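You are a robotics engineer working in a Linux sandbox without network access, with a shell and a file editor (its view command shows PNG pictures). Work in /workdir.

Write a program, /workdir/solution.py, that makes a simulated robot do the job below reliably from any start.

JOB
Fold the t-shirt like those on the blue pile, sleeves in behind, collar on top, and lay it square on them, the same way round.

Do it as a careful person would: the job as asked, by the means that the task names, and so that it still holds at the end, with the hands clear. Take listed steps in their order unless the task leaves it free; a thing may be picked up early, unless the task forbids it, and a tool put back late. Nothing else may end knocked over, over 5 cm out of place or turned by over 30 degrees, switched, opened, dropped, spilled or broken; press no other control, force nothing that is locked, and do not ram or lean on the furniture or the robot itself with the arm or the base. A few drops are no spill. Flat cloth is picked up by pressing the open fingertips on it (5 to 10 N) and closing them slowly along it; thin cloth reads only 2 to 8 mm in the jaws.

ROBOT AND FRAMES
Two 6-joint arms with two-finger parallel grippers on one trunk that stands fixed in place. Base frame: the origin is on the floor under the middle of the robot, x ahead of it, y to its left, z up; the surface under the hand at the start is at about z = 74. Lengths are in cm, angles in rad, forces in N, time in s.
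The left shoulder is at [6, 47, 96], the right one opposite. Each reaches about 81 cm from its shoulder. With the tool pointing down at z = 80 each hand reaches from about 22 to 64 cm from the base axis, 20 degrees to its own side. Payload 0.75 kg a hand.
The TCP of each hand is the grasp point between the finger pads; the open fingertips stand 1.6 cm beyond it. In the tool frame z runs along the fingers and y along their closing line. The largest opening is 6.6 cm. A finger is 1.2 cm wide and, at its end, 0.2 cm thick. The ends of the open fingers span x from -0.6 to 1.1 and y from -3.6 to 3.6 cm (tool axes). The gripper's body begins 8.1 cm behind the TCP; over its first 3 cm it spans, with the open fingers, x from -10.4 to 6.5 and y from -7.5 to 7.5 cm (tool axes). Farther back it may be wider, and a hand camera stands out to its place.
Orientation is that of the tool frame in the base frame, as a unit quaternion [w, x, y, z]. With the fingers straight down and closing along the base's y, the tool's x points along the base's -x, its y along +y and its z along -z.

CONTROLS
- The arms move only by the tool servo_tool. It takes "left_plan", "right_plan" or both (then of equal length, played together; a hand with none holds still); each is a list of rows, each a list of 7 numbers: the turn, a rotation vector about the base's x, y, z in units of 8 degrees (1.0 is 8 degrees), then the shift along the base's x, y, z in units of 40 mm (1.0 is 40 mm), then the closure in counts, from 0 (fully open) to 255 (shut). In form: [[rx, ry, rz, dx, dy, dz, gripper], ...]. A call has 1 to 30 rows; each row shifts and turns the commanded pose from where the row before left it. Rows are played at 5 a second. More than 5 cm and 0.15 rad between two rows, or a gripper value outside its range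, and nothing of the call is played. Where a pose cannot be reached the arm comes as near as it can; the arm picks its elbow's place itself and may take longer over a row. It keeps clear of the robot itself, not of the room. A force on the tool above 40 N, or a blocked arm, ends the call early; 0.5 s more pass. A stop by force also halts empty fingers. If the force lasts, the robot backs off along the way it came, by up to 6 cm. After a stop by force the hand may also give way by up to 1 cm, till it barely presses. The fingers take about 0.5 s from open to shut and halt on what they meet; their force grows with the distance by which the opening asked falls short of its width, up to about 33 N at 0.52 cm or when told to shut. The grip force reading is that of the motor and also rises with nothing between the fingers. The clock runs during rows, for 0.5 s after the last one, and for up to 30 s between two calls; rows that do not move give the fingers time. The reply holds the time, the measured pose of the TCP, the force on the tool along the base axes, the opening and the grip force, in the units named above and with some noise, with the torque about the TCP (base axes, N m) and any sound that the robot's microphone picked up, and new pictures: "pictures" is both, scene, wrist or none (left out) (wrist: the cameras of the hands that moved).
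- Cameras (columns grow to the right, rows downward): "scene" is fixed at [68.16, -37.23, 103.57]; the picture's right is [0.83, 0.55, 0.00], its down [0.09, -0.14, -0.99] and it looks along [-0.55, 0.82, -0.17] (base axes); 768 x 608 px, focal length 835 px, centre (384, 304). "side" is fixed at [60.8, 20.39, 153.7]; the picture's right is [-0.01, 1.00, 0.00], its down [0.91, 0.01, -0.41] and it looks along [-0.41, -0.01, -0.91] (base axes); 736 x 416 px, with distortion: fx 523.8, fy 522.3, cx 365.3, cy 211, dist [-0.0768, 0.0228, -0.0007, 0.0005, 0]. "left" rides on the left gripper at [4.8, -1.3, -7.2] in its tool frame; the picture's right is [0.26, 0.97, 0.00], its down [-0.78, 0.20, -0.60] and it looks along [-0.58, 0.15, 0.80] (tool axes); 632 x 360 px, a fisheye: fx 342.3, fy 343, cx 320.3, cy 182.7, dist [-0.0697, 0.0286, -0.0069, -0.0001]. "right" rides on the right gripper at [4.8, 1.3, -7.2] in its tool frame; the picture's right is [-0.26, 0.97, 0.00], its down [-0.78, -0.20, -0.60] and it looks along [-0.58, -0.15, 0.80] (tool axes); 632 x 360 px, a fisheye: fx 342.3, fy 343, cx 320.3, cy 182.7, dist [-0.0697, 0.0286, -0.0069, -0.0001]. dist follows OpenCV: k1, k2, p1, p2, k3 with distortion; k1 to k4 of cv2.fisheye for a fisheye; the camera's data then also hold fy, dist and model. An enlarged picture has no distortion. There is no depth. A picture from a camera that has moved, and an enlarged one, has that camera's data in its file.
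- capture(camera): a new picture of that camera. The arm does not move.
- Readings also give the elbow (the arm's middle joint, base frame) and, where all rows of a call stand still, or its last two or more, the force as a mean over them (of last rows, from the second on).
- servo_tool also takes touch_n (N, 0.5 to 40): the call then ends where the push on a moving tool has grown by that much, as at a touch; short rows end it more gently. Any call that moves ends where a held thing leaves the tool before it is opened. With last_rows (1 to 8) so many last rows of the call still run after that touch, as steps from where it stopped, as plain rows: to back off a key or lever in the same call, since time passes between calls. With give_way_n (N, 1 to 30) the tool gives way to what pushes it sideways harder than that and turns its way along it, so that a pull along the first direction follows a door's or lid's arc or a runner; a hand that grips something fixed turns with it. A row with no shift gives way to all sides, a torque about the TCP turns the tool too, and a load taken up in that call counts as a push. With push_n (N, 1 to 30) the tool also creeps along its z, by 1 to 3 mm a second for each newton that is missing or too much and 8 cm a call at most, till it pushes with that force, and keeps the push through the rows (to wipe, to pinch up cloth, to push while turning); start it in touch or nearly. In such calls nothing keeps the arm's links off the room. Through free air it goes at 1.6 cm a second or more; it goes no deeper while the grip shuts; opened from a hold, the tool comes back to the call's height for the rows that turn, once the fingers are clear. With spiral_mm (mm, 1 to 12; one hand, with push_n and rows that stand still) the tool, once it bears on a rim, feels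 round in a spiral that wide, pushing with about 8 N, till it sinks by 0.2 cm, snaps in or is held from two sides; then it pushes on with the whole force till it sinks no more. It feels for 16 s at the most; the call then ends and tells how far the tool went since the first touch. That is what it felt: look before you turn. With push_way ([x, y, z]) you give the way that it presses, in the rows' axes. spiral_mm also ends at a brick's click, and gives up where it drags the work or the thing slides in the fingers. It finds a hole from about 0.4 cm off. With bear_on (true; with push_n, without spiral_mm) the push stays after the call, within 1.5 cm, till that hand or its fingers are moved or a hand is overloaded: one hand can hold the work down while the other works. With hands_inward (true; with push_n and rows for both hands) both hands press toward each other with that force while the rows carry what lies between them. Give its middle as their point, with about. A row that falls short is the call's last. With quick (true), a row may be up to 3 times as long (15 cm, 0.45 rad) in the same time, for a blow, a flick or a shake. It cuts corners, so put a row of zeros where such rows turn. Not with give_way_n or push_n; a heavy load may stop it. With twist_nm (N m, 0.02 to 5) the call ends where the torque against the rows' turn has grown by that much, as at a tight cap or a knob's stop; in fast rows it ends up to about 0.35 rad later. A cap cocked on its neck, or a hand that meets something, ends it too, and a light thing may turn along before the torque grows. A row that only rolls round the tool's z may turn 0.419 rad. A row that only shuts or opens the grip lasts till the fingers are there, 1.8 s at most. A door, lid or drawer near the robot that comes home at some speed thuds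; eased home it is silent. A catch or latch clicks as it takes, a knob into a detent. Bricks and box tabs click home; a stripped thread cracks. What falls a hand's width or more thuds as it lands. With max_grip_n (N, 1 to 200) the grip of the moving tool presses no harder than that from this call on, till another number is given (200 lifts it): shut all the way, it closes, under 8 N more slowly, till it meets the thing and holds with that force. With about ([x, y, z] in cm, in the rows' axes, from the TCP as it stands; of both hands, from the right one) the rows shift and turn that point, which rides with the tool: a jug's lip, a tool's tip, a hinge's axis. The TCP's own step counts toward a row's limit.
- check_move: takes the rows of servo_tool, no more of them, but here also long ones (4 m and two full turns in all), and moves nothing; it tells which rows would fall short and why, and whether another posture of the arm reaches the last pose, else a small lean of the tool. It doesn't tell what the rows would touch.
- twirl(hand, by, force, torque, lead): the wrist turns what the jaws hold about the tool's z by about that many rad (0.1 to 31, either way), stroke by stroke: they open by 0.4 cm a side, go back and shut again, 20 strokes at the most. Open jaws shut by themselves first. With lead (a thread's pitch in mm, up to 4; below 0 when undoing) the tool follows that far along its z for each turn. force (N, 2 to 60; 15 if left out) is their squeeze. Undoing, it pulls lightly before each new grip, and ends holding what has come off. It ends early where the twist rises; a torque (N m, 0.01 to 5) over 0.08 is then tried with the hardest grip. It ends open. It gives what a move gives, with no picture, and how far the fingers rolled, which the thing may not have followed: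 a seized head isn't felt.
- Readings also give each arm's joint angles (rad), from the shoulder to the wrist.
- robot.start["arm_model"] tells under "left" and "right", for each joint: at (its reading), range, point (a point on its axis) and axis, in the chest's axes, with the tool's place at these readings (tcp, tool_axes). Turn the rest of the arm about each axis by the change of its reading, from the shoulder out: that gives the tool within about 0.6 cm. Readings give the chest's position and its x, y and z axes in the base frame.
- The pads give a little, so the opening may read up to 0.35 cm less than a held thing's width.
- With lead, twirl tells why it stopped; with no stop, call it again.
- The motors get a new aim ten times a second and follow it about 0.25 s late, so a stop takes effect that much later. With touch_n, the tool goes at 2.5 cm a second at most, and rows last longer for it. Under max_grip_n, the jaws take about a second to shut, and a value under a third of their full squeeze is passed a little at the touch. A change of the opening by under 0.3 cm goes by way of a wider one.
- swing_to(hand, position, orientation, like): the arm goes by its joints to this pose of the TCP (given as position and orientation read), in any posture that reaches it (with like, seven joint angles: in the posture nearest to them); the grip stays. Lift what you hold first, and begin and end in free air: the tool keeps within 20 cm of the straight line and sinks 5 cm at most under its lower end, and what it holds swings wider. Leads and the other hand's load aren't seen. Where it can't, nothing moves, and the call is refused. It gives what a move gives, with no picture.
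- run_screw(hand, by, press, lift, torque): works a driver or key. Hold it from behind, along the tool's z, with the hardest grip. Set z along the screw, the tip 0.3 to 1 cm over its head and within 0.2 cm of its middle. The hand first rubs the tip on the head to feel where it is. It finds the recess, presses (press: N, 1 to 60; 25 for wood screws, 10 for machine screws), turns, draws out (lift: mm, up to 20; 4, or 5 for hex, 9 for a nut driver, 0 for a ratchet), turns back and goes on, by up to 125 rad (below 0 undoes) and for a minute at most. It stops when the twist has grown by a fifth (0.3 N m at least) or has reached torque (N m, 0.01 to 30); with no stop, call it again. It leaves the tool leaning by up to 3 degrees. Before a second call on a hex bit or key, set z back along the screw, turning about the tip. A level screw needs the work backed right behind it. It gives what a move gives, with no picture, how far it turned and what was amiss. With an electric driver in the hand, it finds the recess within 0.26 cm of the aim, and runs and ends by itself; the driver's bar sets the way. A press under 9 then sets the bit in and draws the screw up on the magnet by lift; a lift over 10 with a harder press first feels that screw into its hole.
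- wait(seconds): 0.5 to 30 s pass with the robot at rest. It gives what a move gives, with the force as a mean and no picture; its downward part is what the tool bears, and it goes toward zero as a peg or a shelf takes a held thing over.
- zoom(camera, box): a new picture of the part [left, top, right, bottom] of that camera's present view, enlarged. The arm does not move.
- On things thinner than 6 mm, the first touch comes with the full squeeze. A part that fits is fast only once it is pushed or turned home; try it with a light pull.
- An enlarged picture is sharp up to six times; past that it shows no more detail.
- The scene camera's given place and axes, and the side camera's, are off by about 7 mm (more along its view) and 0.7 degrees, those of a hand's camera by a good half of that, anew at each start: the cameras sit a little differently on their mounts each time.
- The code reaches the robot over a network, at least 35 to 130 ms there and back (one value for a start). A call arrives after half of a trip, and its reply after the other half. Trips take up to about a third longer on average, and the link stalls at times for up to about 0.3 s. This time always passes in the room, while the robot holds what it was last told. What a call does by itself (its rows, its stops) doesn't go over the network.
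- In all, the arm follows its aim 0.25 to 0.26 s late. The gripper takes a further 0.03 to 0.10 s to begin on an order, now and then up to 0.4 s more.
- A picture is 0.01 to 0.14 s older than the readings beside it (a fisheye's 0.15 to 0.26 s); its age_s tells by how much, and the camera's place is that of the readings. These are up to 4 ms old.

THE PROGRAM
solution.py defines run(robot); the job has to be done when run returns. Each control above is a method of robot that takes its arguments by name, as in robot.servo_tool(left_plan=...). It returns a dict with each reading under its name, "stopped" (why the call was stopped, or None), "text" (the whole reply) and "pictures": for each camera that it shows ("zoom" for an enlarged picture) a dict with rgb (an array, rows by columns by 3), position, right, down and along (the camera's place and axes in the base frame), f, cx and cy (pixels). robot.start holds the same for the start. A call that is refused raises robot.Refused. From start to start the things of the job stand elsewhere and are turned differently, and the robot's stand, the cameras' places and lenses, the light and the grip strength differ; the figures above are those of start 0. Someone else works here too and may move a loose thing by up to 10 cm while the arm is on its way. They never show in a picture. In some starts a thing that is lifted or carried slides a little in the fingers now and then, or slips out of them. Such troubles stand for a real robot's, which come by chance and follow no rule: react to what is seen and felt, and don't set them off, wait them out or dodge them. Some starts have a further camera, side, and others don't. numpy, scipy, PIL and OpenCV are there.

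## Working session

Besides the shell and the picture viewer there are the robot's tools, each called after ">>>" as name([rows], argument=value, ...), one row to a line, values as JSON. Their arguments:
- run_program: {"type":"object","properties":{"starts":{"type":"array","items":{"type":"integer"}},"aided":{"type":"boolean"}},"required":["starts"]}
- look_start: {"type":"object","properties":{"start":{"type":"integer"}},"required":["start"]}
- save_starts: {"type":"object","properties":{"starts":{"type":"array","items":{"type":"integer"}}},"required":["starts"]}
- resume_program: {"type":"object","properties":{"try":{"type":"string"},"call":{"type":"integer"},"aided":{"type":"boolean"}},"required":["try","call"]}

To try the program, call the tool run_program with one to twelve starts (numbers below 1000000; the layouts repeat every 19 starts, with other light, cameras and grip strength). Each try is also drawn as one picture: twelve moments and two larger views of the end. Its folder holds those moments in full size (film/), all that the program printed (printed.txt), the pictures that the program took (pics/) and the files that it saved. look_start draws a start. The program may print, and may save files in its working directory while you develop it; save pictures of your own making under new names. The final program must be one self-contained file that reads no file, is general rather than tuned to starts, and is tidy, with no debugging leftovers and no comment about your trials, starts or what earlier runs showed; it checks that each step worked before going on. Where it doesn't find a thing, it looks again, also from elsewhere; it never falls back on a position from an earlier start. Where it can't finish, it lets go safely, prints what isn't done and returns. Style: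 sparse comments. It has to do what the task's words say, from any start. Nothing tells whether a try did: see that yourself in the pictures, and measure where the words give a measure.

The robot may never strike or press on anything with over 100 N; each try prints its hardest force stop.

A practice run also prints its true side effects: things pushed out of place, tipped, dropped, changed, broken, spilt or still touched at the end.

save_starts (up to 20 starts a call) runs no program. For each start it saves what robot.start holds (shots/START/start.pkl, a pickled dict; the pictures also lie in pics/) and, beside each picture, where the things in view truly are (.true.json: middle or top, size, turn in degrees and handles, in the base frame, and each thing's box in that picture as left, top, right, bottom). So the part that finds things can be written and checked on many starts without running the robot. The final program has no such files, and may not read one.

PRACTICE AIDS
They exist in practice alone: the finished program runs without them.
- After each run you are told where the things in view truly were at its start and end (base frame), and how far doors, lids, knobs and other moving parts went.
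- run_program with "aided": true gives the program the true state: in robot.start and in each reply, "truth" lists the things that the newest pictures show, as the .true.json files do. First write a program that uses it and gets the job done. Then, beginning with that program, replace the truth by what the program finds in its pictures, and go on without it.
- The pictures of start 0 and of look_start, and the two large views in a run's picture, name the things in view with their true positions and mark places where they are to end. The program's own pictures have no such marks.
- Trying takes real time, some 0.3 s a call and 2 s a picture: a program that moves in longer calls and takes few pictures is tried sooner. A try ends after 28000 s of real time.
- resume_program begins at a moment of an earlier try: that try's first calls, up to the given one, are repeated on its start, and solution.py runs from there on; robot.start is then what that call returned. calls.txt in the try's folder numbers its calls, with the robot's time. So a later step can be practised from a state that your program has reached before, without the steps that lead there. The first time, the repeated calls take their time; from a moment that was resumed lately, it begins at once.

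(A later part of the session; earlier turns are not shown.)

```bash
cd /workdir && cat src/b_eye.py
```

```text
class Grid:
    """A top view of the table."""

    def __init__(self, low=8 - 76j, high=90 + 66j, scale=5):
        self.low, self.scale = low, scale
        self.cells = np.add.outer(np.arange(low.real, high.real, 1 / scale), 1j * np.arange(low.imag, high.imag, 1 / scale))

    def place(self, pixels):
        pixels = np.reshape(pixels, (-1, 2))
        return self.low + (pixels[:, 1] + 1j * pixels[:, 0]) / self.scale

    def value(self, image, at):
        at = (np.asarray(at) - self.low) * self.scale
        return image[np.clip(np.rint(at.real).astype(int), 0, image.shape[0] - 1),
                     np.clip(np.rint(at.imag).astype(int), 0, image.shape[1] - 1)]


GRID = Grid()


def disc(size):
    return cv2.getStructuringElement(cv2.MORPH_ELLIPSE, (size, size))


class View:
    """One picture of a hand's fisheye camera, taken with open fingers."""

    FINGERS = ([(-20, 238), (205, 138), (236, 165), (212, 370), (-20, 370)],
               [(422, 84), (660, 108), (660, 370), (508, 370), (422, 135)])

    def __init__(self, picture, hand, arms, poses):
        self.picture, self.hand, self.arm = picture, hand, arms[hand]
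        self.pose, self.tip = poses[hand], poses[hand][:3]
        self.basis = self.arm.error_basis(poses[hand])
        self.own_error = np.zeros(6)
        self.settle()
        self.clear = np.ones(picture["rgb"].shape[:2], np.uint8)
        for finger in self.FINGERS:
            finger = np.array(finger)
            if hand == "left":
                finger[:, 0] = 2 * picture["cx"] - finger[:, 0]
            cv2.fillPoly(self.clear, [finger], 0)
            cv2.polylines(self.clear, [finger], True, 0, 19)
        for centre, radius in arms[OTHER[hand]].balls(poses[OTHER[hand]]):
            u, v = self.pixels(centre)
            size = picture["f"] * radius / np.linalg.norm(centre - self.place)
            cv2.circle(self.clear, (int(u), int(v)), int(1.15 * size) + 9, 0, -1)

    def settle(self):
        error = self.basis @ self.arm.errors + self.own_error
        turn = Rot.from_rotvec(error[:3], degrees=True)
        self.axes = turn.apply([self.picture[k] for k in ("right", "down", "along")])
        self.place = self.tip + turn.apply(self.picture["position"] - self.tip) + error[3:]

    def bent(self, theta):
        k, t2 = self.picture["dist"].tolist(), theta * theta
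        return theta * (1 + t2 * (k[0] + t2 * (k[1] + t2 * (k[2] + t2 * k[3]))))

    def pixels(self, points):
        p = self.picture
        x, y, z = np.moveaxis(((points - self.place) @ self.axes.T).astype(np.float32), -1, 0)
        r = np.sqrt(x * x + y * y) + 1e-6
        theta = np.arctan2(r, z)
        gain = self.bent(theta) / r
        return np.where(theta < 1.1, p["f"] * x * gain + p["cx"] - 0.5, -5000), p["fy"] * y * gain + p["cy"] - 0.5

    def from_above(self, height):
        """The picture laid on the level plane at that height, and where it is of use."""
        u, v = self.pixels(raised(GRID.cells, height))
        u, v = u.astype(np.float32), v.astype(np.float32)
        steep = np.abs(GRID.cells - flat(self.place)) < 1.6 * (self.place[2] - TABLE - height)
        return (cv2.remap(self.picture["rgb"], u, v, cv2.INTER_CUBIC, borderMode=cv2.BORDER_REPLICATE),
                (cv2.remap(self.clear, u, v, cv2.INTER_NEAREST) > 0) & steep)

    def moved(self, arms, poses):
        """The view that this camera would have with the hands in those poses."""
        turn = attitude(poses[self.hand]) * attitude(self.pose).inv()
        axes = {k: turn.apply(self.picture[k]) for k in ("right", "down", "along")}
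        place = poses[self.hand][:3] + turn.apply(self.picture["position"] - self.tip)
        return View({**self.picture, **axes, "position": place}, self.hand, arms, poses)

    def worth(self, at, height):
        """How well each point is seen: 0 if hidden, and most from straight above."""
        u, v = (np.float32(p)[None] for p in self.pixels(raised(at, height)))
        slant = np.abs(at - flat(self.place)) / (self.place[2] - TABLE - height)
        return cv2.remap(self.clear, u, v, cv2.INTER_NEAREST)[0] * np.maximum(1.5 - slant, 0)

    def rays(self, at, height):
        return (raised(at, height) - self.place) @ self.axes.T

    def hits(self, rays, height):
        """Where the rays meet the plane, their slope, and how that changes with the view's six errors."""
        d = rays @ self.axes
        slope = d[:, :2] / d[:, 2:]
        points = self.place + d / d[:, 2:] * (TABLE + height - self.place[2])[:, None]
        motion = np.concatenate([np.radians(np.cross(np.eye(3), (points - self.tip)[:, None])),
                                 np.broadcast_to(np.eye(3), (len(d), 3, 3))], 1)
        change = motion[:, :, :2] - motion[:, :, 2:] * slope[:, None]
        return points[:, :2], slope, change.transpose(0, 2, 1)


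def blueness(rgb):
    rgb = cv2.GaussianBlur(rgb.astype(np.float32), (0, 0), 0.8)
    return (rgb[..., 2] - rgb[..., 0]) / (rgb[..., 2] + rgb[..., 0] + 8)


BLUE = 0.14


def texture(rgb, seen):
    grey = np.log(rgb.astype(np.float32).mean(-1) + 5)
    both = np.dstack([grey, blueness(rgb)]) * seen[..., None]
    weight = seen.astype(np.float32)

    def smooth(sigma):
        return cv2.GaussianBlur(both, (0, 0), sigma) / (cv2.GaussianBlur(weight, (0, 0), sigma)[..., None] + 1e-4)

    return (smooth(0.8) - smooth(5)) * weight[..., None]


def near_cloth(rgb, seen, margin):
    cloth = cv2.morphologyEx(((blueness(rgb) > BLUE) & seen).astype(np.uint8), cv2.MORPH_OPEN, disc(5))
    return cv2.dilate(cloth, np.ones((13, 13))) & cv2.erode(seen.astype(np.uint8), np.ones((margin, margin)), borderValue=0)


def rough_matches(views):
    """Pairs of views with the table points that look alike in both, however far off the views are."""
    sift = cv2.SIFT_create(400, contrastThreshold=0.012)
    found = []
    for view in views:
        rgb, seen = view.from_above(0.4)
        keys, marks = sift.detectAndCompute(np.ascontiguousarray(rgb[..., 0]), near_cloth(rgb, seen, 9))
        found.append((GRID.place([k.pt for k in keys]), way(np.array([k.angle for k in keys])), marks))
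    for (i, (a, turn_a, marks_a)), (j, (b, turn_b, marks_b)) in itertools.combinations(enumerate(found), 2):
        if min(len(a), len(b)) < 5:
            continue
        cost = (marks_a ** 2).sum(1)[:, None] + (marks_b ** 2).sum(1) - 2 * marks_a @ marks_b.T
        cost[(np.abs(a[:, None] - b) > 18) | (dot(turn_a[:, None], turn_b) < 0.85)] = 3e5
        two = np.partition(cost, 1, axis=1)
        good = (two[:, 0] < 0.6 * two[:, 1]) & (two[:, 0] < 9e4)
        a, b = a[good], b[cost.argmin(1)[good]]
        agree = (np.abs((a - b)[:, None] - (a - b)) < 0.5 + 0.25 * np.abs(a[:, None] - a)).sum(1)
        good = (agree >= 5) & (agree > 0.6 * len(a))
        if good.sum() >= 4:
            yield i, j, a[good], b[good]


def fine_matches(views, half=11, search=9):
    found = []
    for view in views:
        rgb, seen = view.from_above(0.4)
        image, usable = texture(rgb, seen), near_cloth(rgb, seen, 2 * half + 3)
        edge = half + search + 1
        usable[:edge] = usable[-edge:] = usable[:, :edge] = usable[:, -edge:] = 0
        corners = cv2.goodFeaturesToTrack(image[..., 0] - image[..., 1], 70, 0.004, 12, mask=usable, blockSize=9)
        found.append((image, usable, [] if corners is None else corners.reshape(-1, 2).astype(int)))
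    for (i, (first, _, corners)), (j, (second, usable, _)) in itertools.combinations(enumerate(found), 2):
        pairs = []
        for u, v in corners:
            if not usable[v, u]:
                continue
            wide = half + search
            score = cv2.matchTemplate(second[v - wide:v + wide + 1, u - wide:u + wide + 1],
                                      first[v - half:v + half + 1, u - half:u + half + 1], cv2.TM_CCOEFF_NORMED)
            _, best, _, (x, y) = cv2.minMaxLoc(score)
            if best < 0.75 or min(x, y) == 0 or max(x, y) == 2 * search:
                continue
            s = score[y - 1:y + 2, x - 1:x + 2]
            mixed = (s[0, 2] + s[2, 0] - s[0, 0] - s[2, 2]) / 4
            curve = np.array([[2 * best - s[1, 0] - s[1, 2], mixed], [mixed, 2 * best - s[0, 1] - s[2, 1]]])
            if np.linalg.eigvalsh(curve)[0] > 0.015:
                peak = np.linalg.solve(curve, [(s[1, 2] - s[1, 0]) / 2, (s[2, 1] - s[0, 1]) / 2])
                pairs.append([(u, v), peak + (u + x - search, v + y - search)])
        if len(pairs) >= 3:
            pairs = np.array(pairs)
            yield i, j, GRID.place(pairs[:, 0]), GRID.place(pairs[:, 1])


def adjust(views, matches, heights, fit_arms):
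    """Robust least squares on the arms' and the views' errors, so that matched rays meet."""
    count = len(Arm.SPREAD)
    spread = np.r_[Arm.SPREAD, Arm.SPREAD, np.tile(np.repeat([0.25, 0.12], 3), len(views))]
    x = np.concatenate([next(v.arm.errors for v in views if v.hand == h) if fit_arms else np.zeros(count) for h in HANDS]
                       + [v.own_error for v in views])
    lifts = []
    for n, view in enumerate(views):
        lift = np.zeros((6, len(x)))
        lift[:, 2 * count + 6 * n:][:, :6] = np.eye(6)
        lift[:, count * HANDS.index(view.hand):][:, :count] = view.basis * fit_arms
        lifts.append(lift)
    pairs = [(i, j, views[i].rays(a, 0.4), views[j].rays(b, 0.4), *heights((a + b) / 2)) for i, j, a, b in matches]
    miss = np.array([np.inf])
    for noise in (3, 1.5, 0.7, 0.35, 0.2, 0.12, 0.1, 0.1):
        normal, slope, misses = np.diag(spread ** -2.0), x / spread ** 2, []
        for i, j, rays_a, rays_b, height, doubt in pairs:
            (a, slant_a, move_a), (b, slant_b, move_b) = views[i].hits(rays_a, height), views[j].hits(rays_b, height)
            parallax = (slant_a - slant_b) * doubt[:, None]
            weight = np.linalg.inv(noise ** 2 * np.eye(2) + parallax[:, :, None] * parallax[:, None])
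            size = np.einsum("ni,nij,nj->n", a - b, weight, a - b)
            weight /= (1 + size / 2)[:, None, None]
            move, lift = np.concatenate([move_a, -move_b], 2), np.vstack([lifts[i], lifts[j]])
            weighted = (weight @ move).reshape(-1, 12)
            normal += lift.T @ (weighted.T @ move.reshape(-1, 12)) @ lift
            slope += lift.T @ (weighted.T @ (a - b).ravel())
            misses.append(np.sqrt(size) * noise)
        x = x - np.linalg.solve(normal, slope)
        for n, view in enumerate(views):
            if fit_arms:
                view.arm.errors = x[count * HANDS.index(view.hand):][:count]
            view.own_error = x[2 * count + 6 * n:][:6]
            view.settle()
        miss = np.concatenate(misses + [[np.inf]])
    return int((miss < 0.2).sum())


class Map:
    """The views merged into one top view."""

    def __init__(self, views, height=0.5):
        total, weights = 0, 1e-20
        for view in views:
            rgb, seen = view.from_above(height)
            slant = np.abs(GRID.cells - flat(view.place)) / (view.place[2] - TABLE)
            inside = np.minimum(cv2.distanceTransform(seen.astype(np.uint8), cv2.DIST_L2, 3) / 12, 1)
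            weight = (inside ** 3 / (1 + slant ** 2) ** 10).astype(np.float32)
            total, weights = total + rgb * weight[..., None], weights + weight
        self.rgb = total / weights[..., None]
        self.seen = weights > 1e-15
        self.blue = cv2.morphologyEx((blueness(self.rgb) > BLUE).astype(np.uint8), cv2.MORPH_OPEN, disc(3))

    def blobs(self):
        labels, _ = ndimage.label(ndimage.binary_fill_holes(self.blue))
        areas = np.bincount(labels.ravel())[1:] / GRID.scale ** 2
        return [labels == n + 1 for n in np.argsort(-areas) if areas[n] > 300]


def calibrate(views):
    def anywhere(at):
        return np.full(len(at), 0.4), np.full(len(at), 1.5)

    adjust(views, rough_matches(views), anywhere, True)
    top = Map(views)
    blobs = top.blobs()
    if not blobs:
        return 0
    shirt = cv2.dilate(blobs[0].astype(np.uint8), disc(15))
    printed = cv2.dilate((blobs[0] & (top.blue == 0)).astype(np.uint8), disc(9))

    def heights(at):
        return np.full(len(at), 0.35), np.where(GRID.value(printed, at), 0.2, np.where(GRID.value(shirt, at), 1.0, 30))

    return adjust(views, fine_matches(views), heights, True)
```

```bash
cd /workdir && cat src/c_shape.py
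```

```text
class Garment:
    """A blue patch with a print. Its own coordinates run from the emblem toward the collar (real) and leftward."""

    def __init__(self, top, blob):
        self.top, self.cells = top, GRID.cells[blob]
        inner = cv2.erode(blob.astype(np.uint8), disc(11)) > 0
        tint, light = blueness(top.rgb), top.rgb[..., 0]
        ink = inner & (tint < 0.6 * np.median(tint[inner])) & (light > 1.35 * np.median(light[inner]))
        self.plain = inner & (cv2.dilate(ink.astype(np.uint8), disc(9)) == 0)
        labels = ndimage.label(cv2.dilate(ink.astype(np.uint8), disc(5)))[0] * ink
        if labels.max() < 2:
            raise Trouble("the print of a shirt is not to be seen")
        emblem = labels == np.bincount(labels[ink]).argmax()
        self.emblem = self.origin = GRID.cells[emblem].mean()
        words = GRID.cells[ink & ~emblem & (np.abs(GRID.cells - self.emblem) < 14)]
        if len(words) < 25:
            raise Trouble("the print of a shirt is not to be seen")
        self.up = 1j * np.sqrt(unit(((words - words.mean()) ** 2).sum()))
        self.up *= np.sign(dot(self.up, self.emblem - words.mean()))

    def at(self, own):
        return self.origin + own * self.up

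    def own(self, at):
        return (at - self.origin) / self.up

    def rim(self, start, toward):
        """The last cloth on a line, in own coordinates."""
        p = (self.own(self.cells) - start) / toward
        return start + toward * p.real[np.abs(p.imag) < 0.4].max(initial=-99)

    def extent(self, toward):
        return np.quantile(dot(self.own(self.cells), toward), 0.9995)

    def collar(self, side):
        """The point where the collar meets the shoulder."""
        own = self.own(self.cells)
        own = own[np.abs(dot(own, side) - 8.5) < 5]
        return own[dot(own, 1 + 0.1 * side).argsort()[-12:]].mean()

    def creases(self):
        grey = cv2.GaussianBlur(np.log(self.top.rgb.mean(-1) + 5), (0, 0), 1.2)
        labels, _ = ndimage.label((np.hypot(*np.gradient(grey)) > 0.035) & self.plain, np.ones((3, 3)))
        return self.own(GRID.cells[(labels > 0) & (np.bincount(labels.ravel()) >= 30)[labels]])

    def flap_tip(self, side):
        """The innermost corner of a sleeve that lies over the chest, or None."""
        edges = self.creases()
        edges = edges[(np.abs(edges.real - 3) < 9) & (np.abs(dot(edges, side) - 8) < 8)]
        if len(edges) < 100:
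            return None
        return edges[dot(edges, side) < np.quantile(dot(edges, side), 0.03) + 3.8].mean()

    def squared(self):
        """Puts the origin in the middle of the outline."""
        stations = np.linspace(-self.extent(-1) + 4, self.extent(1) - 8, 15)
        left, right = (np.median([self.rim(a, side).imag for a in stations]) for side in (1j, -1j))
        self.length, self.width = self.extent(1) + self.extent(-1), left - right
        self.origin = self.at(complex(self.extent(1) - self.length / 2, (left + right) / 2))
        return self

    def halved(self):
        """For a shirt folded across: lays the axis through the collar, and notes how the fold runs to it."""
        neck = self.at((self.collar(1j) + self.collar(-1j)) / 2)
        self.up = unit(neck - self.emblem)
        fold = np.array([self.rim(1j * left, -1) for left in range(-14, 15, 2)])
        self.skew, self.below = np.median(angle((fold[7:] - fold[:-7]) / 1j)), -np.median(fold.real)
        self.up *= way(self.skew / 2)
        self.origin = neck - abs(neck - self.emblem) * self.up
        return self


class Eye:
    """Looks at the table with the hand cameras. A stand is (bearing, distance, height, roll, lean) from the shoulder."""

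    TOUR = [((-38, 42, 30, 0, 0), (45, 42, 30, 0, 0)),
            ((-22, 52, 26, -75, 10), (32, 52, 26, 75, 10)),
            ((-20, 58, 32, -150, 30), (42, 58, 32, 150, 30)),
            ((-42, 50, 28, 75, 10), (52, 40, 28, -60, 15))]
    SURVEY = [((-45, 48, 44, 150, 25), (25, 32, 44, -150, 20)),
              ((-35, 28, 44, 150, 25), (45, 48, 44, -150, 25)),
              ((-10, 52, 44, 140, 30), (25, 58, 44, -150, 40)),
              ((-30, 58, 44, 140, 40), (-5, 46, 44, -150, 30))]
    GLANCES = (range(-18, 19, 6), range(26, 60, 4), (34, 44), (-150, -100, 100, 150), (22, 38))

    def __init__(self, rig):
        self.rig = rig
        self.views, self.latest = [], {}

    def stand(self, hand, bearing, distance, height, roll, lean):
        return pose(self.rig.arm[hand].foot + distance * way(bearing), height, bearing + roll, lean * way(bearing), OPEN)

    def shoot(self, goals):
        if not self.rig.move(goals, step=8, pause=2):
            self.rig.move({h: self.rig.goal[h] for h in goals}, pause=2)
        poses = {h: self.rig.read(h) for h in HANDS}
        for h in goals:
            self.latest[h] = View(self.rig.robot.capture(camera=h)["pictures"][h], h, self.rig.arm, poses)
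        return [self.latest[h] for h in goals]

    def visit(self, stands):
        return [v for pair in stands for v in self.shoot({h: self.stand(h, *s) for h, s in zip(HANDS, pair)})]

    def learn(self):
        for _ in range(2):
            close = self.visit(self.TOUR)
            self.survey()
            if calibrate(close + self.views) > 60:
                return
        raise Trouble("no shirt is to be seen")

    def survey(self):
        self.views = self.visit(self.SURVEY)

    def glance(self, hand, places, height=0.5):
        """One hand takes as few pictures as show all the places."""
        arms, other = self.rig.arm, self.rig.read(OTHER[hand])
        bearing, balls = angle(places.mean() - arms[hand].foot), list(arms[OTHER[hand]].balls(other))
        stands = [self.stand(hand, bearing + turn, *rest) for turn, *rest in itertools.product(*self.GLANCES)]
        stands = [q for q in stands if abs(flat(q) - places.mean()) < 30 and arms[hand].reaches(q)
                  and all(np.linalg.norm(q[:3] + 8 * UP - centre) > radius + 16 for centre, radius in balls)]
        worth = np.array([self.latest[hand].moved(arms, {hand: q, OTHER[hand]: other}).worth(places, height) for q in stands])
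        self.views, best = [], np.zeros(len(places))
        while len(self.views) < 3 and worth[:, best == 0].any():
            rolls = np.abs([q[3] - self.rig.goal[hand][3] for q in stands])
            n = (np.maximum(worth, best).mean(1) - rolls / 6000).argmax()
            best = np.maximum(worth[n], best)
            self.views += self.shoot({hand: stands[n]})

    def garment(self, near=None, low=0.5, high=0.5, within=True):
        """The patch nearest to a place, or the largest, whose edge rises from low to high."""
        top = Map(self.views, high)
        top.blue &= within
        blobs = top.blobs()
        if not blobs:
            raise Trouble("no shirt is to be seen")
        blob = blobs[0] if near is None else min(blobs, key=lambda b: abs(GRID.cells[b].mean() - near))
        if high > low:
            blob = blob & ndimage.binary_fill_holes(Map(self.views, low).blue)
        return Garment(top, blob)
```

```bash
cd /workdir && cat src/d_hands.py
```

```text
class Hands:
    """Pinches cloth, carries it and lets it go."""

    PLY = 0.08

    def __init__(self, rig):
        self.rig = rig

    def beside(self, hand, by=0j, up=0.0, opening=None):
        return self.rig.arm[hand].eased(shifted(self.rig.goal[hand], by, up, opening))

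    def nudge(self, hands, by=0j, up=0.0, opening=None, **options):
        self.rig.move({h: self.beside(h, by, up, opening) for h in hands}, **options)

    def above(self, hand, q, height):
        at = flat(q) - min(height / 4, 4) * unit(flat(q) - self.rig.arm[hand].foot) * (q[0] > 33)
        return self.rig.arm[hand].leaning(at, height, q[3], q[6], least=0.7 * abs(flat(q[4:])))

    def approach(self, poses, gap):
        self.rig.go({h: self.above(h, q, 24) for h, q in poses.items()}, step=7)
        self.rig.go({h: [self.rig.arm[h].eased(shifted(q, up=up)) for up in (gap + 2, gap)] for h, q in poses.items()})

    def settle(self, poses):
        """Moves to the poses, allowing for how far the hands now trail their commands."""
        lag = {h: np.r_[self.rig.read(h)[:3] - self.rig.goal[h][:3], 0, 0, 0, 0] for h in poses}
        self.rig.move({h: q - lag[h] for h, q in poses.items()}, step=2)

    def press(self, poses, force):
        self.approach(poses, 3.5)
        idle = {h: self.rig.force(h)[2] for h in poses}
        self.settle({h: shifted(q, up=-force / 14) for h, q in poses.items()})
        for _ in range(3):
            lack = {h: force - self.rig.force(h)[2] + idle[h] for h in poses}
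            deeper = {h: shifted(self.rig.goal[h], up=-min(n / 9, 0.8)) for h, n in lack.items() if n > 0.3 * force + 0.5}
            if not deeper:
                break
            self.rig.move(deeper)

    def on_cloth(self, hand, at, yaw, opening, height=0.2, least=0.0):
        q = self.rig.arm[hand].level(at, height, yaw, opening, least)
        return shifted(q, up=0.9 * np.sin(np.radians(abs(flat(q[4:])))))

    def shut(self, hands):
        self.nudge(hands, up=-0.1, opening=0, least=5, pause=1)

    def plies(self, hand):
        return self.rig.read(hand)[6] / self.PLY

    def pinch(self, poses, force, plies):
        self.press(poses, force)
        self.shut(poses)
        for _ in range(2):
            thin = [h for h in poses if self.plies(h) < plies]
            if thin:
                self.rig.move({h: [shifted(self.rig.goal[h], up=up, opening=min(poses[h][6] + 0.6, OPEN)) for up in (2, -0.5)]
                               for h in thin}, least=2)
                self.shut(thin)
        return all(self.plies(h) >= plies / 2 for h in poses)

    def rise(self, hands, by=0j):
        self.rig.move({h: [self.beside(h, by, 4), self.above(h, shifted(self.rig.goal[h], by), 22)] for h in hands})

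    def bar(self, hold, middle, heading, height, tilt):
        """Both hands' commands for a station, which is drawn in a little if an arm falls short of it."""
        for _ in range(8):
            poses = []
            try:
                for hand, side in zip(HANDS, (0.5, -0.5)):
                    arm = self.rig.arm[hand]
                    poses.append(arm.leaning(middle + side * hold.span * way(heading), height + side * tilt,
                                             heading + hold.twist[hand], least=min(height / 2, 18),
                                             bias=hold.shy * (hand == "right") * way(heading)))
                return poses
            except Trouble:
                middle += unit(arm.foot - middle)
        raise Trouble("a place that is needed lies out of reach")

    def carry(self, hold, stations, **options):
        """Both hands go through the stations as if joined by a bar.

        A station is the bar's middle, its heading from right to left, its height and by how much the left end is higher.
        """
        path = []
        for station in np.array(stations, complex):
            count = int(np.linalg.norm(np.abs(station - hold.station) * [1, 0.3, 1, 1]) / 12) + 2
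            path += [self.bar(hold, s[0], *s[1:].real) for s in np.linspace(hold.station, station, count)[1:]]
            hold.station = station
        self.rig.go(dict(zip(HANDS, zip(*path))), **options)
        if min(map(self.plies, HANDS)) < 0.6:
            raise Trouble("the shirt slipped out of a hand")


class Hold:
    """How the hands stand to each other while they hold the shirt taut. The right one leans back from the left by shy."""

    def __init__(self, rig, span, shy=0.0):
        left, right = (flat(rig.read(h)) for h in HANDS)
        heading = 90 + angle((left - right) / 1j)
        self.span, self.shy = span, shy
        self.station = np.array([(left + right) / 2, heading, 0.5, 0])
        self.twist = {h: rig.goal[h][3] - heading for h in HANDS}
```

```bash
cd /workdir && cat src/e_job.py; cat dev/var.py dev/rec.py dev/build.sh
```

```text
class Pile:
    """Where the pile is, and how the right hand slides it by pushing at its foot."""

    HEIGHT = 3.9

    def __init__(self, eye, hands):
        self.eye, self.hands = eye, hands
        seen = eye.garment(hands.rig.arm["right"].foot + 40, 0.7, 2.5).squared()
        self.length, self.width = seen.length + 1, seen.width + 0.6
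        self.middle, self.up, self.top = seen.at(0.5), seen.up, self.HEIGHT
        self.note(self.top_shirt())

    def at(self, own):
        return self.middle + own * self.up

    def ground(self, margin):
        own = (GRID.cells - self.middle) / self.up
        return (np.abs(own.real) < self.length / 2 + margin) & (np.abs(own.imag) < self.width / 2 + margin)

    def glance(self):
        self.eye.glance("right", self.at(patch(-18 - 12j, 6 + 12j)), self.top)

    def top_shirt(self):
        return self.eye.garment(self.middle, self.top, self.top, self.ground(8))

    def note(self, seen):
        self.offset, self.turn = seen.own(self.middle), self.up / seen.up

    def follow(self):
        seen = self.top_shirt()
        self.middle, self.up = seen.at(self.offset), seen.up * self.turn

    def strokes(self, middle, up, to_middle, to_up):
        """For arrays of moves: where to push, which way, the poses passed, and how awkward that is."""
        shift, turn = to_middle - middle + 1e-6, np.angle(to_up / up) + 1e-6
        push = unit(shift) * np.exp(-0.5j * turn) / up
        inward = 1j ** np.rint(angle(push) / 90)
        sideways, slant = np.abs(inward.imag) > 0.5, push / inward
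        depth = np.where(sideways, self.width, self.length - 4 * (inward.real < 0)) / 2
        lever = self.length * self.width / 6.4 * 2 * np.sin(turn / 2) / abs(shift)
        offset = -(lever + depth * slant.imag) / slant.real
        room = np.where(sideways, self.length / 2 - 7 + 1.5 * np.sign(offset * inward.imag), self.width / 2 - 5.5)
        touch = inward * (1j * np.clip(offset, -room, room) - depth)
        swing = np.exp(1j * np.linspace(0, 1, 7)[:, None] * turn)
        middles, ups = middle + shift * (swing - 1) / (swing[-1] - 1), up * swing
        nearest = (middles.real - (abs(ups.real) * self.length + abs(ups.imag) * self.width) / 2)
        faults = (abs(angle(slant)) / 4 - 4, abs(offset) - room, 27 - (middles + ups * (touch - 2 * inward)).real.min(0),
                  np.minimum(21, nearest[[0, -1]].min(0)) - nearest.min(0))
        return touch, inward, middles, ups, 10 + abs(shift) + 10 * abs(turn) + 8 * np.maximum(faults, 0).sum(0)

    def stroke(self, middle, up):
        """The one push that leads there, or the first of the best two."""
        rng = np.random.default_rng(0)
        stops = np.r_[middle, (middle + self.middle) / 2 + rng.normal(0, 7, (8000, 2)) @ [1, 1j]]
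        turns = np.r_[up, self.up * way(rng.normal(angle(up / self.up) / 2, 20, 8000))]
        touch, inward, middles, ups, cost = self.strokes(self.middle, self.up, stops, turns)
        cost[1:] += self.strokes(stops, turns, middle, up)[-1][1:] + 8 * np.maximum(43 - stops[1:].real, 0)
        touch, inward, middles, ups = (a[..., cost.argmin()] for a in (touch, inward, middles, ups))
        rig = self.hands.rig

        def at(n, back):
            return rig.arm["right"].leaning(middles[n] + ups[n] * (touch - back * inward), -0.2,
                                            angle(ups[n]) + 90 * abs(inward.imag), OPEN, -ups[n] * inward, least=-15)

        self.hands.approach({"right": at(0, 3.5)}, 3)
        rig.go({"right": [at(0, 3.5)] + [at(n, 0.6) for n in range(7)] + [at(6, 3.5)]}, step=2)
        self.hands.rise(["right"])
        self.middle, self.up = middles[-1], ups[-1]

    def slide(self, middle, up, slack):
        for _ in range(5):
            if abs(self.middle - middle) < slack and abs(angle(up / self.up)) < 3 * slack:
                return
            self.stroke(middle, up)
            self.glance()
            self.follow()
        raise Trouble("the pile did not slide to its place")


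class Job:
    LAY = 31 + 5j
    DOCK, DOCK_UP = 48.5 - 25.5j, way(-50)
    SIDE = {"left": -1j, "right": 1j}

    def __init__(self, robot):
        self.rig = Rig(robot)
        self.eye, self.hands = Eye(self.rig), Hands(self.rig)

    def shirt(self, high=0.5):
        return self.eye.garment(high=high, within=~self.pile.ground(1))

    def look_at_shoulder(self, shirt, hand, moved):
        self.eye.glance(hand, shirt.at(patch(-10 - 9 * self.SIDE[hand], 27 + 22 * self.SIDE[hand])) + moved)
        return self.shirt()

    def shoulder(self, shirt, hand):
        side = self.SIDE[hand]
        at = shirt.at(shirt.rim(side * V["U"], 1) - V["sh_in"])
        return self.hands.on_cloth(hand, at, angle(-shirt.up) + 15 * side.imag, V["bite"])

    def take(self, shirt, hands):
        if not self.hands.pinch({h: self.shoulder(shirt, h) for h in hands}, 7, 3):
            raise Trouble("a shoulder was not caught")

    def open_sleeve(self, shirt, shift):
        """The left hand turns the near sleeve off the chest, while the right one, if it holds the shirt, shifts it."""
        left, right = (self.rig.arm[h] for h in HANDS)
        tip = shirt.flap_tip(-1j)
        q = left.level(shirt.at(tip), V["air"], angle(1j * shirt.up), 4.5)
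        self.hands.approach({"left": q}, 4)
        self.hands.settle({"left": q})
        self.hands.shut(["left"])
        if self.hands.plies("left") < 1:
            raise Trouble("the sleeve was not caught")
        hinge = shirt.rim(tip.real + 3, -1j)
        radius = (tip - hinge) * V["arc"]
        arc = [(tip - 0.1 * radius, 8)] + [(hinge + radius * way(a).real + V["arc_up"], abs(radius) * way(a).imag) for a in (70, 100, V["arc_end"])]
        arc.append((hinge - 2 - 5j, 6))
        shifts = shift * np.array([0, 0.6, 1, 1, 1])
        paths = {"left": [left.leaning(shirt.at(own) + s, z, q[3]) for (own, z), s in zip(arc, shifts)]}
        if shift:
            far = self.rig.goal["right"]
            paths["right"] = [right.leaning(flat(far) + s, 1.5, far[3]) for s in shifts]
        self.rig.go(paths, step=3)
        self.hands.nudge(["left"], up=1, opening=4, least=2)
        self.hands.rise(["left"])

    def take_shoulders(self, shirt):
        if shirt.up.real < -0.7:
            return self.take(shirt, HANDS)
        shift = complex(48 - shirt.at(20).real, min(0, -13 - shirt.at(20).imag))
        shift *= shift.real > 1.5
        if shift:
            self.take(shirt, ["right"])
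        self.open_sleeve(shirt, shift)
        shirt = self.look_at_shoulder(shirt, "left", shift)
        self.take(shirt, ["left"])
        if not shift:
            near = self.rig.goal["left"]
            inward = complex(min(near[0], 26.5), min(near[1], -13))
            self.rig.go({"left": self.rig.arm["left"].leaning(inward, 1.5, near[3])}, step=3)
            self.take(self.look_at_shoulder(shirt, "right", inward - flat(near)), ["right"])

    def fold_across(self):
        hold = Hold(self.rig, 2 * V["U"] - V["bite"] + V["stretch"])
        hold.twist = {"left": -105, "right": -80} if V["untwist"] else hold.twist
        end = self.LAY + 0.5j * hold.span
        middle, heading, *_ = hold.station
        top, under = self.grip + self.fold, self.hem - self.fold
        self.hands.carry(hold, [(middle + 5j, heading, 18, 0), (42 + 10j, min(heading.real, 130), 48, 0),
                                (end + top - under - V["back"], 90, top + under + 5, 0)], pause=10)
        self.hands.carry(hold, [(end + top + 1.5, 90, top + 0.5, 0)], step=V["speed"])
        self.hands.carry(hold, [(end + top - 2, 90, top - 1, 0), (end + 4, 90, 5, 0), (end, 90, 0.8, 0)], step=3.5)
        self.hands.nudge(HANDS, -0.5, 1, opening=V["bite"], least=3)
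        self.hands.rise(HANDS)

    def fold_sides(self, shirt):
        pile, bite = self.pile, V["sbite"]
        half, taper = pile.width / 2, V["taper"]
        line = 1j * (half + V["wide"])
        fold = shirt.rim(line, -1)
        left, right = fold + V["f_in"] + 1j * taper, line + self.hem + 2 * fold.real - 1.8 - V["h_in"]
        right = min(right, shirt.rim(line, 1) - 4, key=np.real)
        along = angle(-shirt.up)
        poses = {"left": self.hands.on_cloth("left", shirt.at(left), along - 180, bite, 0.4),
                 "right": self.hands.on_cloth("right", shirt.at(right), along, bite, 0.4, 20)}
        if not self.hands.pinch(poses, V["sforce"], 7):
            raise Trouble("the shirt was not caught")
        hold = Hold(self.rig, abs(left - right) + V["stretch2"], 18)
        middle, heading, *_ = hold.station
        ahead = ((left + right).real + shirt.below - self.above) / 2 + V["ahead"]
        slant = np.degrees(taper / hold.span)
        low = pile.width + 2 * V["wide"] + taper - bite / 2 + V["c2"]
        half += taper / 2 + V["out"]

        def station(left, height):
            turned = min(height / (low - 3), 1)
            return pile.at(complex(ahead, left)), angle(-pile.up) + slant * (2 * turned - 1), pile.top + height, 2 * taper * turned

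        self.hands.carry(hold, [(middle + 2j, heading, 12, 0)])
        self.hands.carry(hold, [(middle + 3j, heading, 30, 0), (44 + 4j, 50, 48, 0), (48 - 6j, 100, 55, 0),
                                station(19 - half, low + 19)], pause=8)
        self.hands.carry(hold, [station(-half - 1.5, low - 1.5)], step=3.5)
        self.hands.carry(hold, [station(2 - half, low - 2.5), station(half - bite / 2 - 3, 5), station(half - bite / 2, 1.5)], step=3.5)
        self.hands.nudge(HANDS, 1j * pile.up, opening=2.5, least=3)
        self.hands.rise(HANDS, 4j * pile.up)

    def work(self):
        self.eye.learn()
        pile = self.pile = Pile(self.eye, self.hands)
        shirt = self.shirt()
        self.hem, self.above = shirt.extent(-1), shirt.extent(1)
        self.grip = max(shirt.rim(side * V["U"], 1).real for side in (1j, -1j)) - V["sh_in"]
        self.fold = V["e"]
        for n in range(3):
            self.take_shoulders(shirt)
            self.fold_across()
            self.eye.survey()
            shirt = self.shirt(1.0).halved()
            if n >= V["redo"]:
                break
        pile.follow()
        home = pile.middle, pile.up
        pile.slide(self.DOCK, self.DOCK_UP, 2.5)
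        self.eye.survey()
        pile.follow()
        self.fold_sides(self.shirt(1.0).halved())
        pile.top += 2.5
        pile.glance()
        pile.note(pile.top_shirt())
        pile.slide(*home, 2)


def run(robot):
    try:
        Job(robot).work()
    except (Trouble, robot.Refused) as trouble:
        print("Not done:", trouble)


V=dict(U=19,sh_in=2.2,bite=4,air=1.1,stretch=1.5,untwist=1,speed=3,sbite=6,f_in=2.5,h_in=2,sforce=13,stretch2=1.2,c2=2.5,
 arc=1.5,arc_up=2,arc_end=130,back=4.5,taper=0,wide=1.5,out=0.7,ahead=0,e=12.3,redo=0)
VARIANTS={
18:dict(),
16:dict(arc=1.75,stretch=0.5),
13:dict(taper=1,wide=1.2,arc_up=5),
7:dict(stretch=2.5),
1:dict(U=19.5,bite=3,sh_in=2,stretch=1),
4:dict(redo=1),
6:dict(redo=1,arc=1.3),
9:dict(taper=1,wide=1.2,stretch=0.5),
10:dict(U=18,stretch2=2.2),
11:dict(arc=1.75,arc_end=120,f_in=3.5),
3:dict(stretch2=0.3,untwist=0),
15:dict(U=19.5,bite=3,sh_in=2,stretch=0,taper=1.5,wide=1),
}


import pickle, time, sys, traceback
NECKS=np.array([42.9-10.5j,51.8-16.8j,48.6-15.9j,54.6-17.9j,40.9-12.8j,43.3-18.3j,49.1-20j,41-17.5j,50.3-17.4j,42.7-13.8j,43.9-19.3j,42.2-16.3j,41.3-16j,46.6-16.3j,45-15.7j,50.6-16.9j,48.5-16.4j,41.5-15j,48.5-14j])
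np.set_printoptions(precision=1,suppress=True,linewidth=200)
def say(*a):
    with open('out.txt','a') as f: print(*a,file=f)
def where():
    n=[f.name for f in traceback.extract_stack()]; n=n[n.index('work')+1:] if 'work' in n else n[-8:]
    return '.'.join(k for k in n if k not in('move','go','servo_tool','capture','where','nudge','keep','visit','<listcomp>','garment2','squared2','halved2','shoot','fold_sides2'))
class Rec:
    def __init__(s,r):
        s.r=r; s.start=s.last=r.start; s.Refused=r.Refused; s.n=0; s.t0=time.time(); s.seen={}; s.truth(r.start); s.k=0
    def truth(s,o):
        for t in o.get('truth') or []:
            if 'shirt' not in t['name']: continue
            key='T' if 'work' in t['name'] else 'P%d'%(t['centre'][2]>76); v={k:x for k,x in t.items() if k not in('name','box','size','foot_top_z')}
            if s.seen.get(key)!=v and s.seen.get(key+'n')!=s.last['clock']: say('   ',key,' '.join(f'{k}={x}' for k,x in v.items()).replace(', ',','))
            s.seen[key]=v; s.seen[key+'n']=s.last['clock']
    def keep(s,o,tag):
        s.truth(o)
        for c,p in (o.get('pictures') or {}).items():
            p=dict(p); p['jpg']=cv2.imencode('.jpg',p.pop('rgb')[:,:,::-1],[1,95])[1]
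            with open('log.pkl','ab') as f: pickle.dump(dict(tag=tag,n=s.n,cam=c,pic=p,truth=o.get('truth'),goal={h:q.copy() for h,q in s.rig.goal.items()},errors={h:a.errors for h,a in s.rig.arm.items()},read={k:v for k,v in s.last.items() if k not in('pictures','text')}),f)
    def capture(s,camera):
        o=s.r.capture(camera=camera); s.n+=1; s.keep(o,where()); return o
    def servo_tool(s,**kw):
        o=s.last=s.r.servo_tool(**kw); s.n+=1; return o
    def __getattr__(s,k): return getattr(s.r,k)
_move=Rig.move
def move(self,paths,**kw):
    s=self.robot; s.rig=self; ok=_move(self,paths,**kw); o=self.reply; tag=where(); quiet=('survey' in tag or 'learn' in tag or 'glance' in tag)
    for h in paths:
        q=self.read(h); g=self.goal[h]
        if not quiet or not ok: say(f"{s.n} {tag} t={o['clock']:.0f}/{time.time()-s.t0:.0f} {h[0]} p={q[:3]-[0,0,74]} yaw={q[3]:.0f} ln={np.hypot(*q[4:6]):.0f} err={q[:3]-g[:3]} F={np.round(self.force(h))} op={q[6]}")
    if not ok: say('   STOP',o['stopped'],[l for l in o['text'].split('\n') if 'reach' in l or 'short' in l])
    if not quiet and V.get('pics',1):
        cams=[h for h in paths if self.read(h)[2]<82 and 'approach' not in tag]
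        if 'carry' in tag or tag.endswith('take_shoulders'): cams+=['scene','side']
        for c in cams:
            try: s.capture(c)
            except s.Refused: pass
    return ok
Rig.move=move
_g=Eye.garment; _sq=Garment.squared
def garment2(self,*a,**k):
    s=self.rig.robot
    if getattr(s,'views',None) is not self.views:
        s.views=self.views; s.k+=1; m=Map(self.views,a[2] if len(a)>2 and a[2]>3 else 1.0)
        cv2.imwrite('map%d.jpg'%s.k,np.clip(m.rgb[::-1,::-1,::-1]*1.3,0,255).astype(np.uint8),[1,93]); say('MAP',s.k,where())
        if s.k==1: say('errors',*[a.errors[:6] for a in self.rig.arm.values()])
    g=_g(self,*a,**k); say('   seen',where(),np.round(g.emblem,1),'ang %.1f'%angle(g.up)); return g
def squared2(self,*a):
    _sq(self,*a); say('   box',where(),np.round(self.origin,1),'ang %.1f  %.1f x %.1f'%(angle(self.up),self.length,self.width),'emblem',np.round(self.own(self.emblem),1)); return self
_hv=Garment.halved
def halved2(self):
    a=angle(-self.up); _hv(self); say('   HALF below %.1f skew %.1f'%(self.below,self.skew),'print %.1f axis %.1f'%(a,angle(-self.up)),'collar',np.round([self.collar(1j),self.collar(-1j)],1),'emblem',np.round(self.own(self.emblem),1),'hems',np.round([self.own(flat(p)) for p in REC[0].seen.get('T',{}).get('own_corners',[])[:2]],1)); return self
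Garment.halved=halved2
_ft=Garment.flap_tip
def flap2(self,side):
    t=_ft(self,side); say('   tip',t and np.round(t,1),'extent %.1f %.1f'%(self.extent(1),self.extent(-1))); return t
Garment.flap_tip=flap2
_sh=Job.shoulder
def shoulder2(self,shirt,hand):
    s=self.SIDE[hand]; say('   SHOULDER',hand,np.round([shirt.collar(s)]+[shirt.rim(s*u,1) for u in(17,19,21)],1)); return _sh(self,shirt,hand)
Job.shoulder=shoulder2
_fs=Job.fold_sides
def inspect(self):
    p=self.pile; r=self.rig; self.eye.survey(); s=r.robot
    s.k+=1; m=Map(self.eye.views,6); cv2.imwrite('map%d.jpg'%s.k,np.clip(m.rgb[::-1,::-1,::-1]*1.3,0,255).astype(np.uint8),[1,93]); say('MAP',s.k,'laid')
    def low(h,own,z):
        at=p.at(own); d=unit(p.middle-at); return r.arm[h].leaning(at,z,angle(d),OPEN,d,least=36)
    try:
        P={'left':low('left',-30,8),'right':low('right',14-25j,5)}
        self.hands.approach(P,0); s.capture('left'); s.capture('right'); self.hands.rise(HANDS)
    except Trouble: pass
    r.move({'left':self.eye.stand('left',*self.eye.SURVEY[3][0])},step=8)
def fold_sides2(self,*a):
    out=_fs(self,*a)
    if V.get('inspect',1): inspect(self)
    return out
Job.fold_sides=fold_sides2
REC=[]
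Eye.garment=garment2; Garment.squared=squared2
_ti=Trouble.__init__
def _t(self,*a):
    _ti(self,*a); w=where()
    if 'level' not in w or w.endswith('level._t'): say('   TROUBLE',w,a)
Trouble.__init__=_t
_run=run
def run(robot):
    t=[t for t in robot.start.get('truth') or [] if 'work' in t['name']]
    k=int(np.argmin(abs(NECKS-flat(t[0]['neck'])))) if t else -1
    V.update(VARIANTS.get(k,{})); say('layout',k,VARIANTS.get(k),'wall',time.time()%10000)
    REC[:]=[Rec(robot)]; _run(REC[0])
cd /workdir; cat src/a_core.py src/b_eye.py src/c_shape.py src/d_hands.py src/e_job.py > solution.py
[ "$1" = final ] || cat dev/var.py dev/rec.py $1 >> solution.py
```

```bash
cd /workdir && cat dev/sum.sh dev/final.py dev/pick.py dev/sheet.py dev/dry.py dev/fake.py; ls runs | tail -20; python dev/final.py 12 | grep end
```

```text
cd /workdir
for d in $(ls -d runs/$(printf %03d $1)_*); do echo "== ${d#*start} $(head -1 $d/out.txt | sed 's/ wall.*//') $(cat $d/printed.txt | grep -i 'not done')"; grep 'SHOULDER\|HALF\|TROUBLE\|STOP\|NOTE' $d/out.txt | cut -c1-170 | tr -s ' '; grep 'shut t=\|carry t=' $d/out.txt | sed 's/.*\.\([a-z]\)[a-z]* t=[^ ]* \([lr]\) p=.*op=/\1\2/;s/0\././' | tr '\n' ' '; echo; done
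import sys,glob,re,ast,numpy as np
def parse(l): return {k:ast.literal_eval(v) for k,v in re.findall(r'(\w+)=(\S+)',l)}
def c(p): return complex(p[0],p[1])
def f(z): return '(%.1f,%.1f)'%(z.real,z.imag)
for run in sys.argv[1:]:
  for d in sorted(glob.glob('runs/%03d_*'%int(run)),key=lambda d:int(d.split('start')[1].split('_')[0])):
    L=open(d+'/out.txt').read().split('\n'); S={}; first={}; laid=None; flag=0
    for l in L:
        if re.match(r'    (T|P0|P1) ',l): k=l.split()[0]; S[k]=parse(l); first.setdefault(k,S[k])
        if 'fold_sides.rise' in l: flag=1
        if flag==1 and l.startswith('MAP'): laid=dict(S); flag=2
    if not laid: continue
    for name,s in(('laid',laid),(' end',S)):
        P=s['P1']; up=np.exp(1j*np.radians(P['yaw']+90)); o=lambda p:(c(p)-c(P['centre']))/up; T=s['T']
        cs=sorted(map(o,T['corners']),key=lambda z:np.angle(z)%6.283)
        print(d.split('start')[1].rjust(4),name,*map(f,cs),'neck',f(o(T['neck'])),'z%.1f'%(T['neck'][2]-77.9),'top %.1f'%(T['top_z']-77.9),'own',*[f(o(p)) for p in T['own_corners']],
          *(['P%d %.1f/%d'%(i,abs(c(s['P%d'%i]['centre'])-c(first['P%d'%i]['centre'])),s['P%d'%i]['yaw']-first['P%d'%i]['yaw']) for i in(0,1)] if name==' end' else []))
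import sys,cv2,glob,numpy as np,os,re
# usage: run starts 'tag#index,...' cols scale crop : picks maps by their tag in out.txt
run=int(sys.argv[1]); cols=int(sys.argv[4]); sc=float(sys.argv[5]); ims=[]
x0,x1,y0,y1=map(int,sys.argv[6].split(',')) if len(sys.argv)>6 else (16,84,-40,60)
D={d.split('start')[1]:d for d in glob.glob('runs/%03d_*'%run)}
S=sys.argv[2].split(',') if sys.argv[2]!='all' else sorted(D,key=lambda s:int(s.split('_')[0]))
for s in S:
    L=[l.split() for l in open(D[s]+'/out.txt') if l.startswith('MAP')]
    for k in sys.argv[3].split(','):
        tag,i=k.split('#'); c=[l[1] for l in L if re.fullmatch(tag,l[2] if len(l)>2 else '')]
        try: n=c[int(i)]
        except IndexError: continue
        im=cv2.imread(D[s]+'/map%s.jpg'%n)[(90-x1)*5:(90-x0)*5,(66-y1)*5:(66-y0)*5]; im=cv2.resize(im,None,fx=sc,fy=sc,interpolation=cv2.INTER_AREA if sc<1 else cv2.INTER_CUBIC); cv2.putText(im,f'{s}:{n}',(4,14),0,.5,(0,0,255),1); ims.append(im)
while len(ims)%cols: ims.append(ims[0]*0)
cv2.imwrite(sys.argv[7] if len(sys.argv)>7 else 'pics/o.png',np.vstack([np.hstack(ims[i:i+cols]) for i in range(0,len(ims),cols)]))
import sys,cv2,numpy as np
sys.path.insert(0,'dev')
from logs import load
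# usage: runs(comma) tag:cam,... cols width out
cols=int(sys.argv[3]); w=int(sys.argv[4]); ims=[]
for run in sys.argv[1].split(','):
    L=load(run)
    for tc in sys.argv[2].split(','):
        t,c=tc.split(':'); es=[e for e in L if e['cam']==c and t in(e['tag'],'*')]
        for e in es or [None]:
            if e is None: ims.append(np.zeros((int(w*.6),w,3),np.uint8)); continue
            im=e['pic']['rgb'][:,:,::-1]
            if e['cam'] in('left','right'): im=im[::-1,::-1]
            im=cv2.resize(np.clip(im*1.25,0,255).astype(np.uint8),(w,int(w*.6)),interpolation=cv2.INTER_AREA)
            cv2.putText(im,run+' '+e['tag'],(4,14),0,.5,(0,255,255),1); ims.append(im)
while len(ims)%cols: ims.append(ims[0]*0)
cv2.imwrite(sys.argv[5] if len(sys.argv)>5 else 'pics/o.png',np.vstack([np.hstack(ims[i:i+cols]) for i in range(0,len(ims),cols)]))


# dry run: every move is flown too high, and the folded shapes are made up
V['pics']=0
_m2=Rig.move
def lifted(self,paths,**kw):
    if 'stroke' in where() and V.get('realpush'): return _m2(self,paths,**kw)
    P={h:np.array(np.atleast_2d(p)) for h,p in paths.items()}
    for p in P.values(): p[:,2]=np.maximum(p[:,2],79.5)
    return _m2(self,P,**kw)
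Rig.move=lifted
Hands.plies=lambda s,h:8
def _press(self,poses,force): self.approach(poses,3.5)
Hands.press=_press
def fake(neck,up,L):
    g=Garment.__new__(Garment); g.origin=g.emblem=neck-22.2*up; g.up=up; c=(GRID.cells-neck)/up; g.cells=GRID.cells[(c.real<np.minimum(1.8,1.8-(abs(c.imag)-7)*.45))&(c.real>-L)&(abs(c.imag)<23.5)]; return g
_g3=Eye.garment
def garment3(self,*a,**k):
    w=where()
    if self.rig.robot.last['clock']<25:
        g=_g3(self,*a,**k); self.first=g; self.n=0; return g
    try: _g3(self,*a,**k)
    except Trouble: pass
    if 'take_sh' in w:
        self.n+=1; n=self.first.at(22.2); return fake(complex(max(n.real,48.5) if self.n==1 else 46.5,min(n.imag,-15)),self.first.up,65)
    return fake(25.5+22j,-1+0j,34)
Eye.garment=garment3
Pile.follow=lambda s:0
import pickle,json,numpy as np,sys,os,time
sys.path.insert(0,'/workdir/dev')
from logs import load
from scipy.spatial.transform import Rotation as Rot
class Fake:
    class Refused(Exception): pass
    def __init__(s,run):
        k=int(run.split('_')[1])%19; s.L=load(run)
        s.start=pickle.load(open(f'/workdir/shots/{k}/start.pkl','rb'))
        s.start['truth']=json.load(open(f'/workdir/shots/{k}/pics/000_side.true.json'))['things']
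        s.o=dict(s.start); del s.o['pictures']
    def servo_tool(s,**kw):
        o=dict(s.o)
        for h in('left','right'):
            for r in kw.get(h+'_plan',[]):
                k=3 if kw.get('quick') else 1
                assert np.linalg.norm(r[:3])*8<8.59*k and np.linalg.norm(r[3:6])*4<=5*k and 0<=r[6]<=255
                o[h+'_position']=list(np.array(o[h+'_position'])+np.array(r[3:6])*4)
                q=o[h+'_orientation']; q=(Rot.from_rotvec(np.array(r[:3])*8,degrees=True)*Rot.from_quat(list(q[1:])+[q[0]])).as_quat(); o[h+'_orientation']=[q[3],*q[:3]]
                o[h+'_opening']=max(.33,6.6*(1-r[6]/255)); n=len(kw[h+'_plan'])
            o[h+'_contact_force']=[0,0,max(0,75.8-o[h+'_position'][2])*12]
        o['clock']+=n*.2+.6; s.o=o; return o
    def capture(s,camera):
        if camera not in('left','right'): raise s.Refused()
        es=[e for e in s.L if e['cam']==camera and np.linalg.norm(np.subtract(e['read'][camera+'_position'],s.o[camera+'_position']))<3.5]
        if not es: es=[e for e in s.L if e['cam']==camera][:1]
        e=([e for e in es if 'used' not in e] or es[-1:])[0]; e['used']=1
        return dict(s.o,pictures={camera:e['pic']})
if __name__=='__main__':
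    sys.path.insert(0,'/workdir'); os.makedirs('/tmp/f',exist_ok=True); os.chdir('/tmp/f'); os.system('rm -f /tmp/f/*')
    import solution
    for k in sys.argv[1:]:
        t=time.time(); f=Fake(k); solution.run(f); print(k,f.o['clock'],time.time()-t)
011_start16
011_start17
011_start18
011_start2
011_start3
011_start5
011_start7
011_start8
012_start20
012_start22
012_start23
012_start25
012_start26
012_start28
012_start29
012_start30
012_start32
012_start34
012_start35
012_start37
  20  end (12.3,12.8) (-15.3,13.0) (-17.1,-14.0) (14.5,-15.2) neck (15.0,-3.0) z0.7 top 5.3 own (10.0,11.4) (6.3,4.4) (0.1,2.1) (-5.2,6.1) P0 1.4/2 P1 1.3/4
  22  end (14.4,12.4) (-15.9,13.2) (-16.1,-14.7) (15.1,-14.3) neck (15.3,-3.1) z0.6 top 4.9 own (12.8,7.1) (11.3,1.2) (2.8,0.8) (0.6,-0.2) P0 0.8/1 P1 0.9/2
  25  end (11.2,15.2) (-14.7,17.0) (-16.5,-11.4) (11.8,-13.2) neck (13.9,-0.5) z0.2 top 7.0 own (-0.2,-8.4) (-15.1,16.2) (4.0,3.1) (-0.2,2.5) P0 1.6/2 P1 0.6/1
  26  end (11.2,14.4) (-14.8,13.7) (-18.8,-14.9) (15.0,-14.0) neck (15.0,-3.0) z2.0 top 3.9 own (9.3,4.9) (4.9,4.0) (2.3,3.0) (-3.6,7.1) P0 1.6/3 P1 1.1/4
  28  end (10.4,15.7) (-14.3,18.1) (-23.0,-10.6) (12.2,-11.4) neck (13.3,-0.7) z0.2 top 6.5 own (-13.4,-3.6) (-9.2,-0.4) (0.6,1.8) (-6.1,6.6) P0 1.2/0 P1 1.6/1
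  29  end (12.8,12.3) (-16.1,14.5) (-17.5,-12.6) (13.7,-15.8) neck (14.5,-2.8) z0.2 top 5.6 own (11.1,12.1) (6.3,6.9) (3.3,1.9) (-2.0,3.6) P0 1.2/1 P1 1.4/3
  30  end (11.6,15.4) (-15.8,13.2) (-18.9,-11.9) (17.6,-11.1) neck (16.1,-1.7) z0.2 top 7.3 own (-2.5,-6.9) (-3.8,0.5) (3.1,1.5) (0.3,2.7) P0 1.5/2 P1 1.7/0
  32  end (13.9,15.6) (-17.6,13.8) (-17.0,-14.8) (15.2,-11.7) neck (14.6,-0.6) z0.4 top 5.8 own (12.3,11.0) (8.6,-0.1) (-0.9,0.1) (1.6,0.5) P0 1.2/2 P1 1.1/4
  34  end (11.0,15.0) (-14.6,16.2) (-17.5,-11.3) (12.7,-12.8) neck (14.4,-0.6) z1.5 top 6.2 own (7.0,5.7) (3.3,8.2) (1.9,1.3) (-6.7,5.8) P0 1.7/1 P1 2.3/1
  35  end (15.8,14.8) (-16.1,13.2) (-16.8,-12.5) (14.8,-11.6) neck (13.4,-3.6) z0.4 top 6.9 own (11.7,10.9) (8.4,-0.9) (-3.7,2.5) (1.5,0.6) P0 2.0/4 P1 1.0/5
  37  end (16.0,12.0) (-16.1,12.7) (-20.6,-14.0) (14.3,-14.3) neck (13.3,-6.1) z0.7 top 3.8 own (14.8,9.9) (7.3,2.4) (-4.3,2.7) (-2.8,4.4) P0 1.2/2 P1 0.2/4
```

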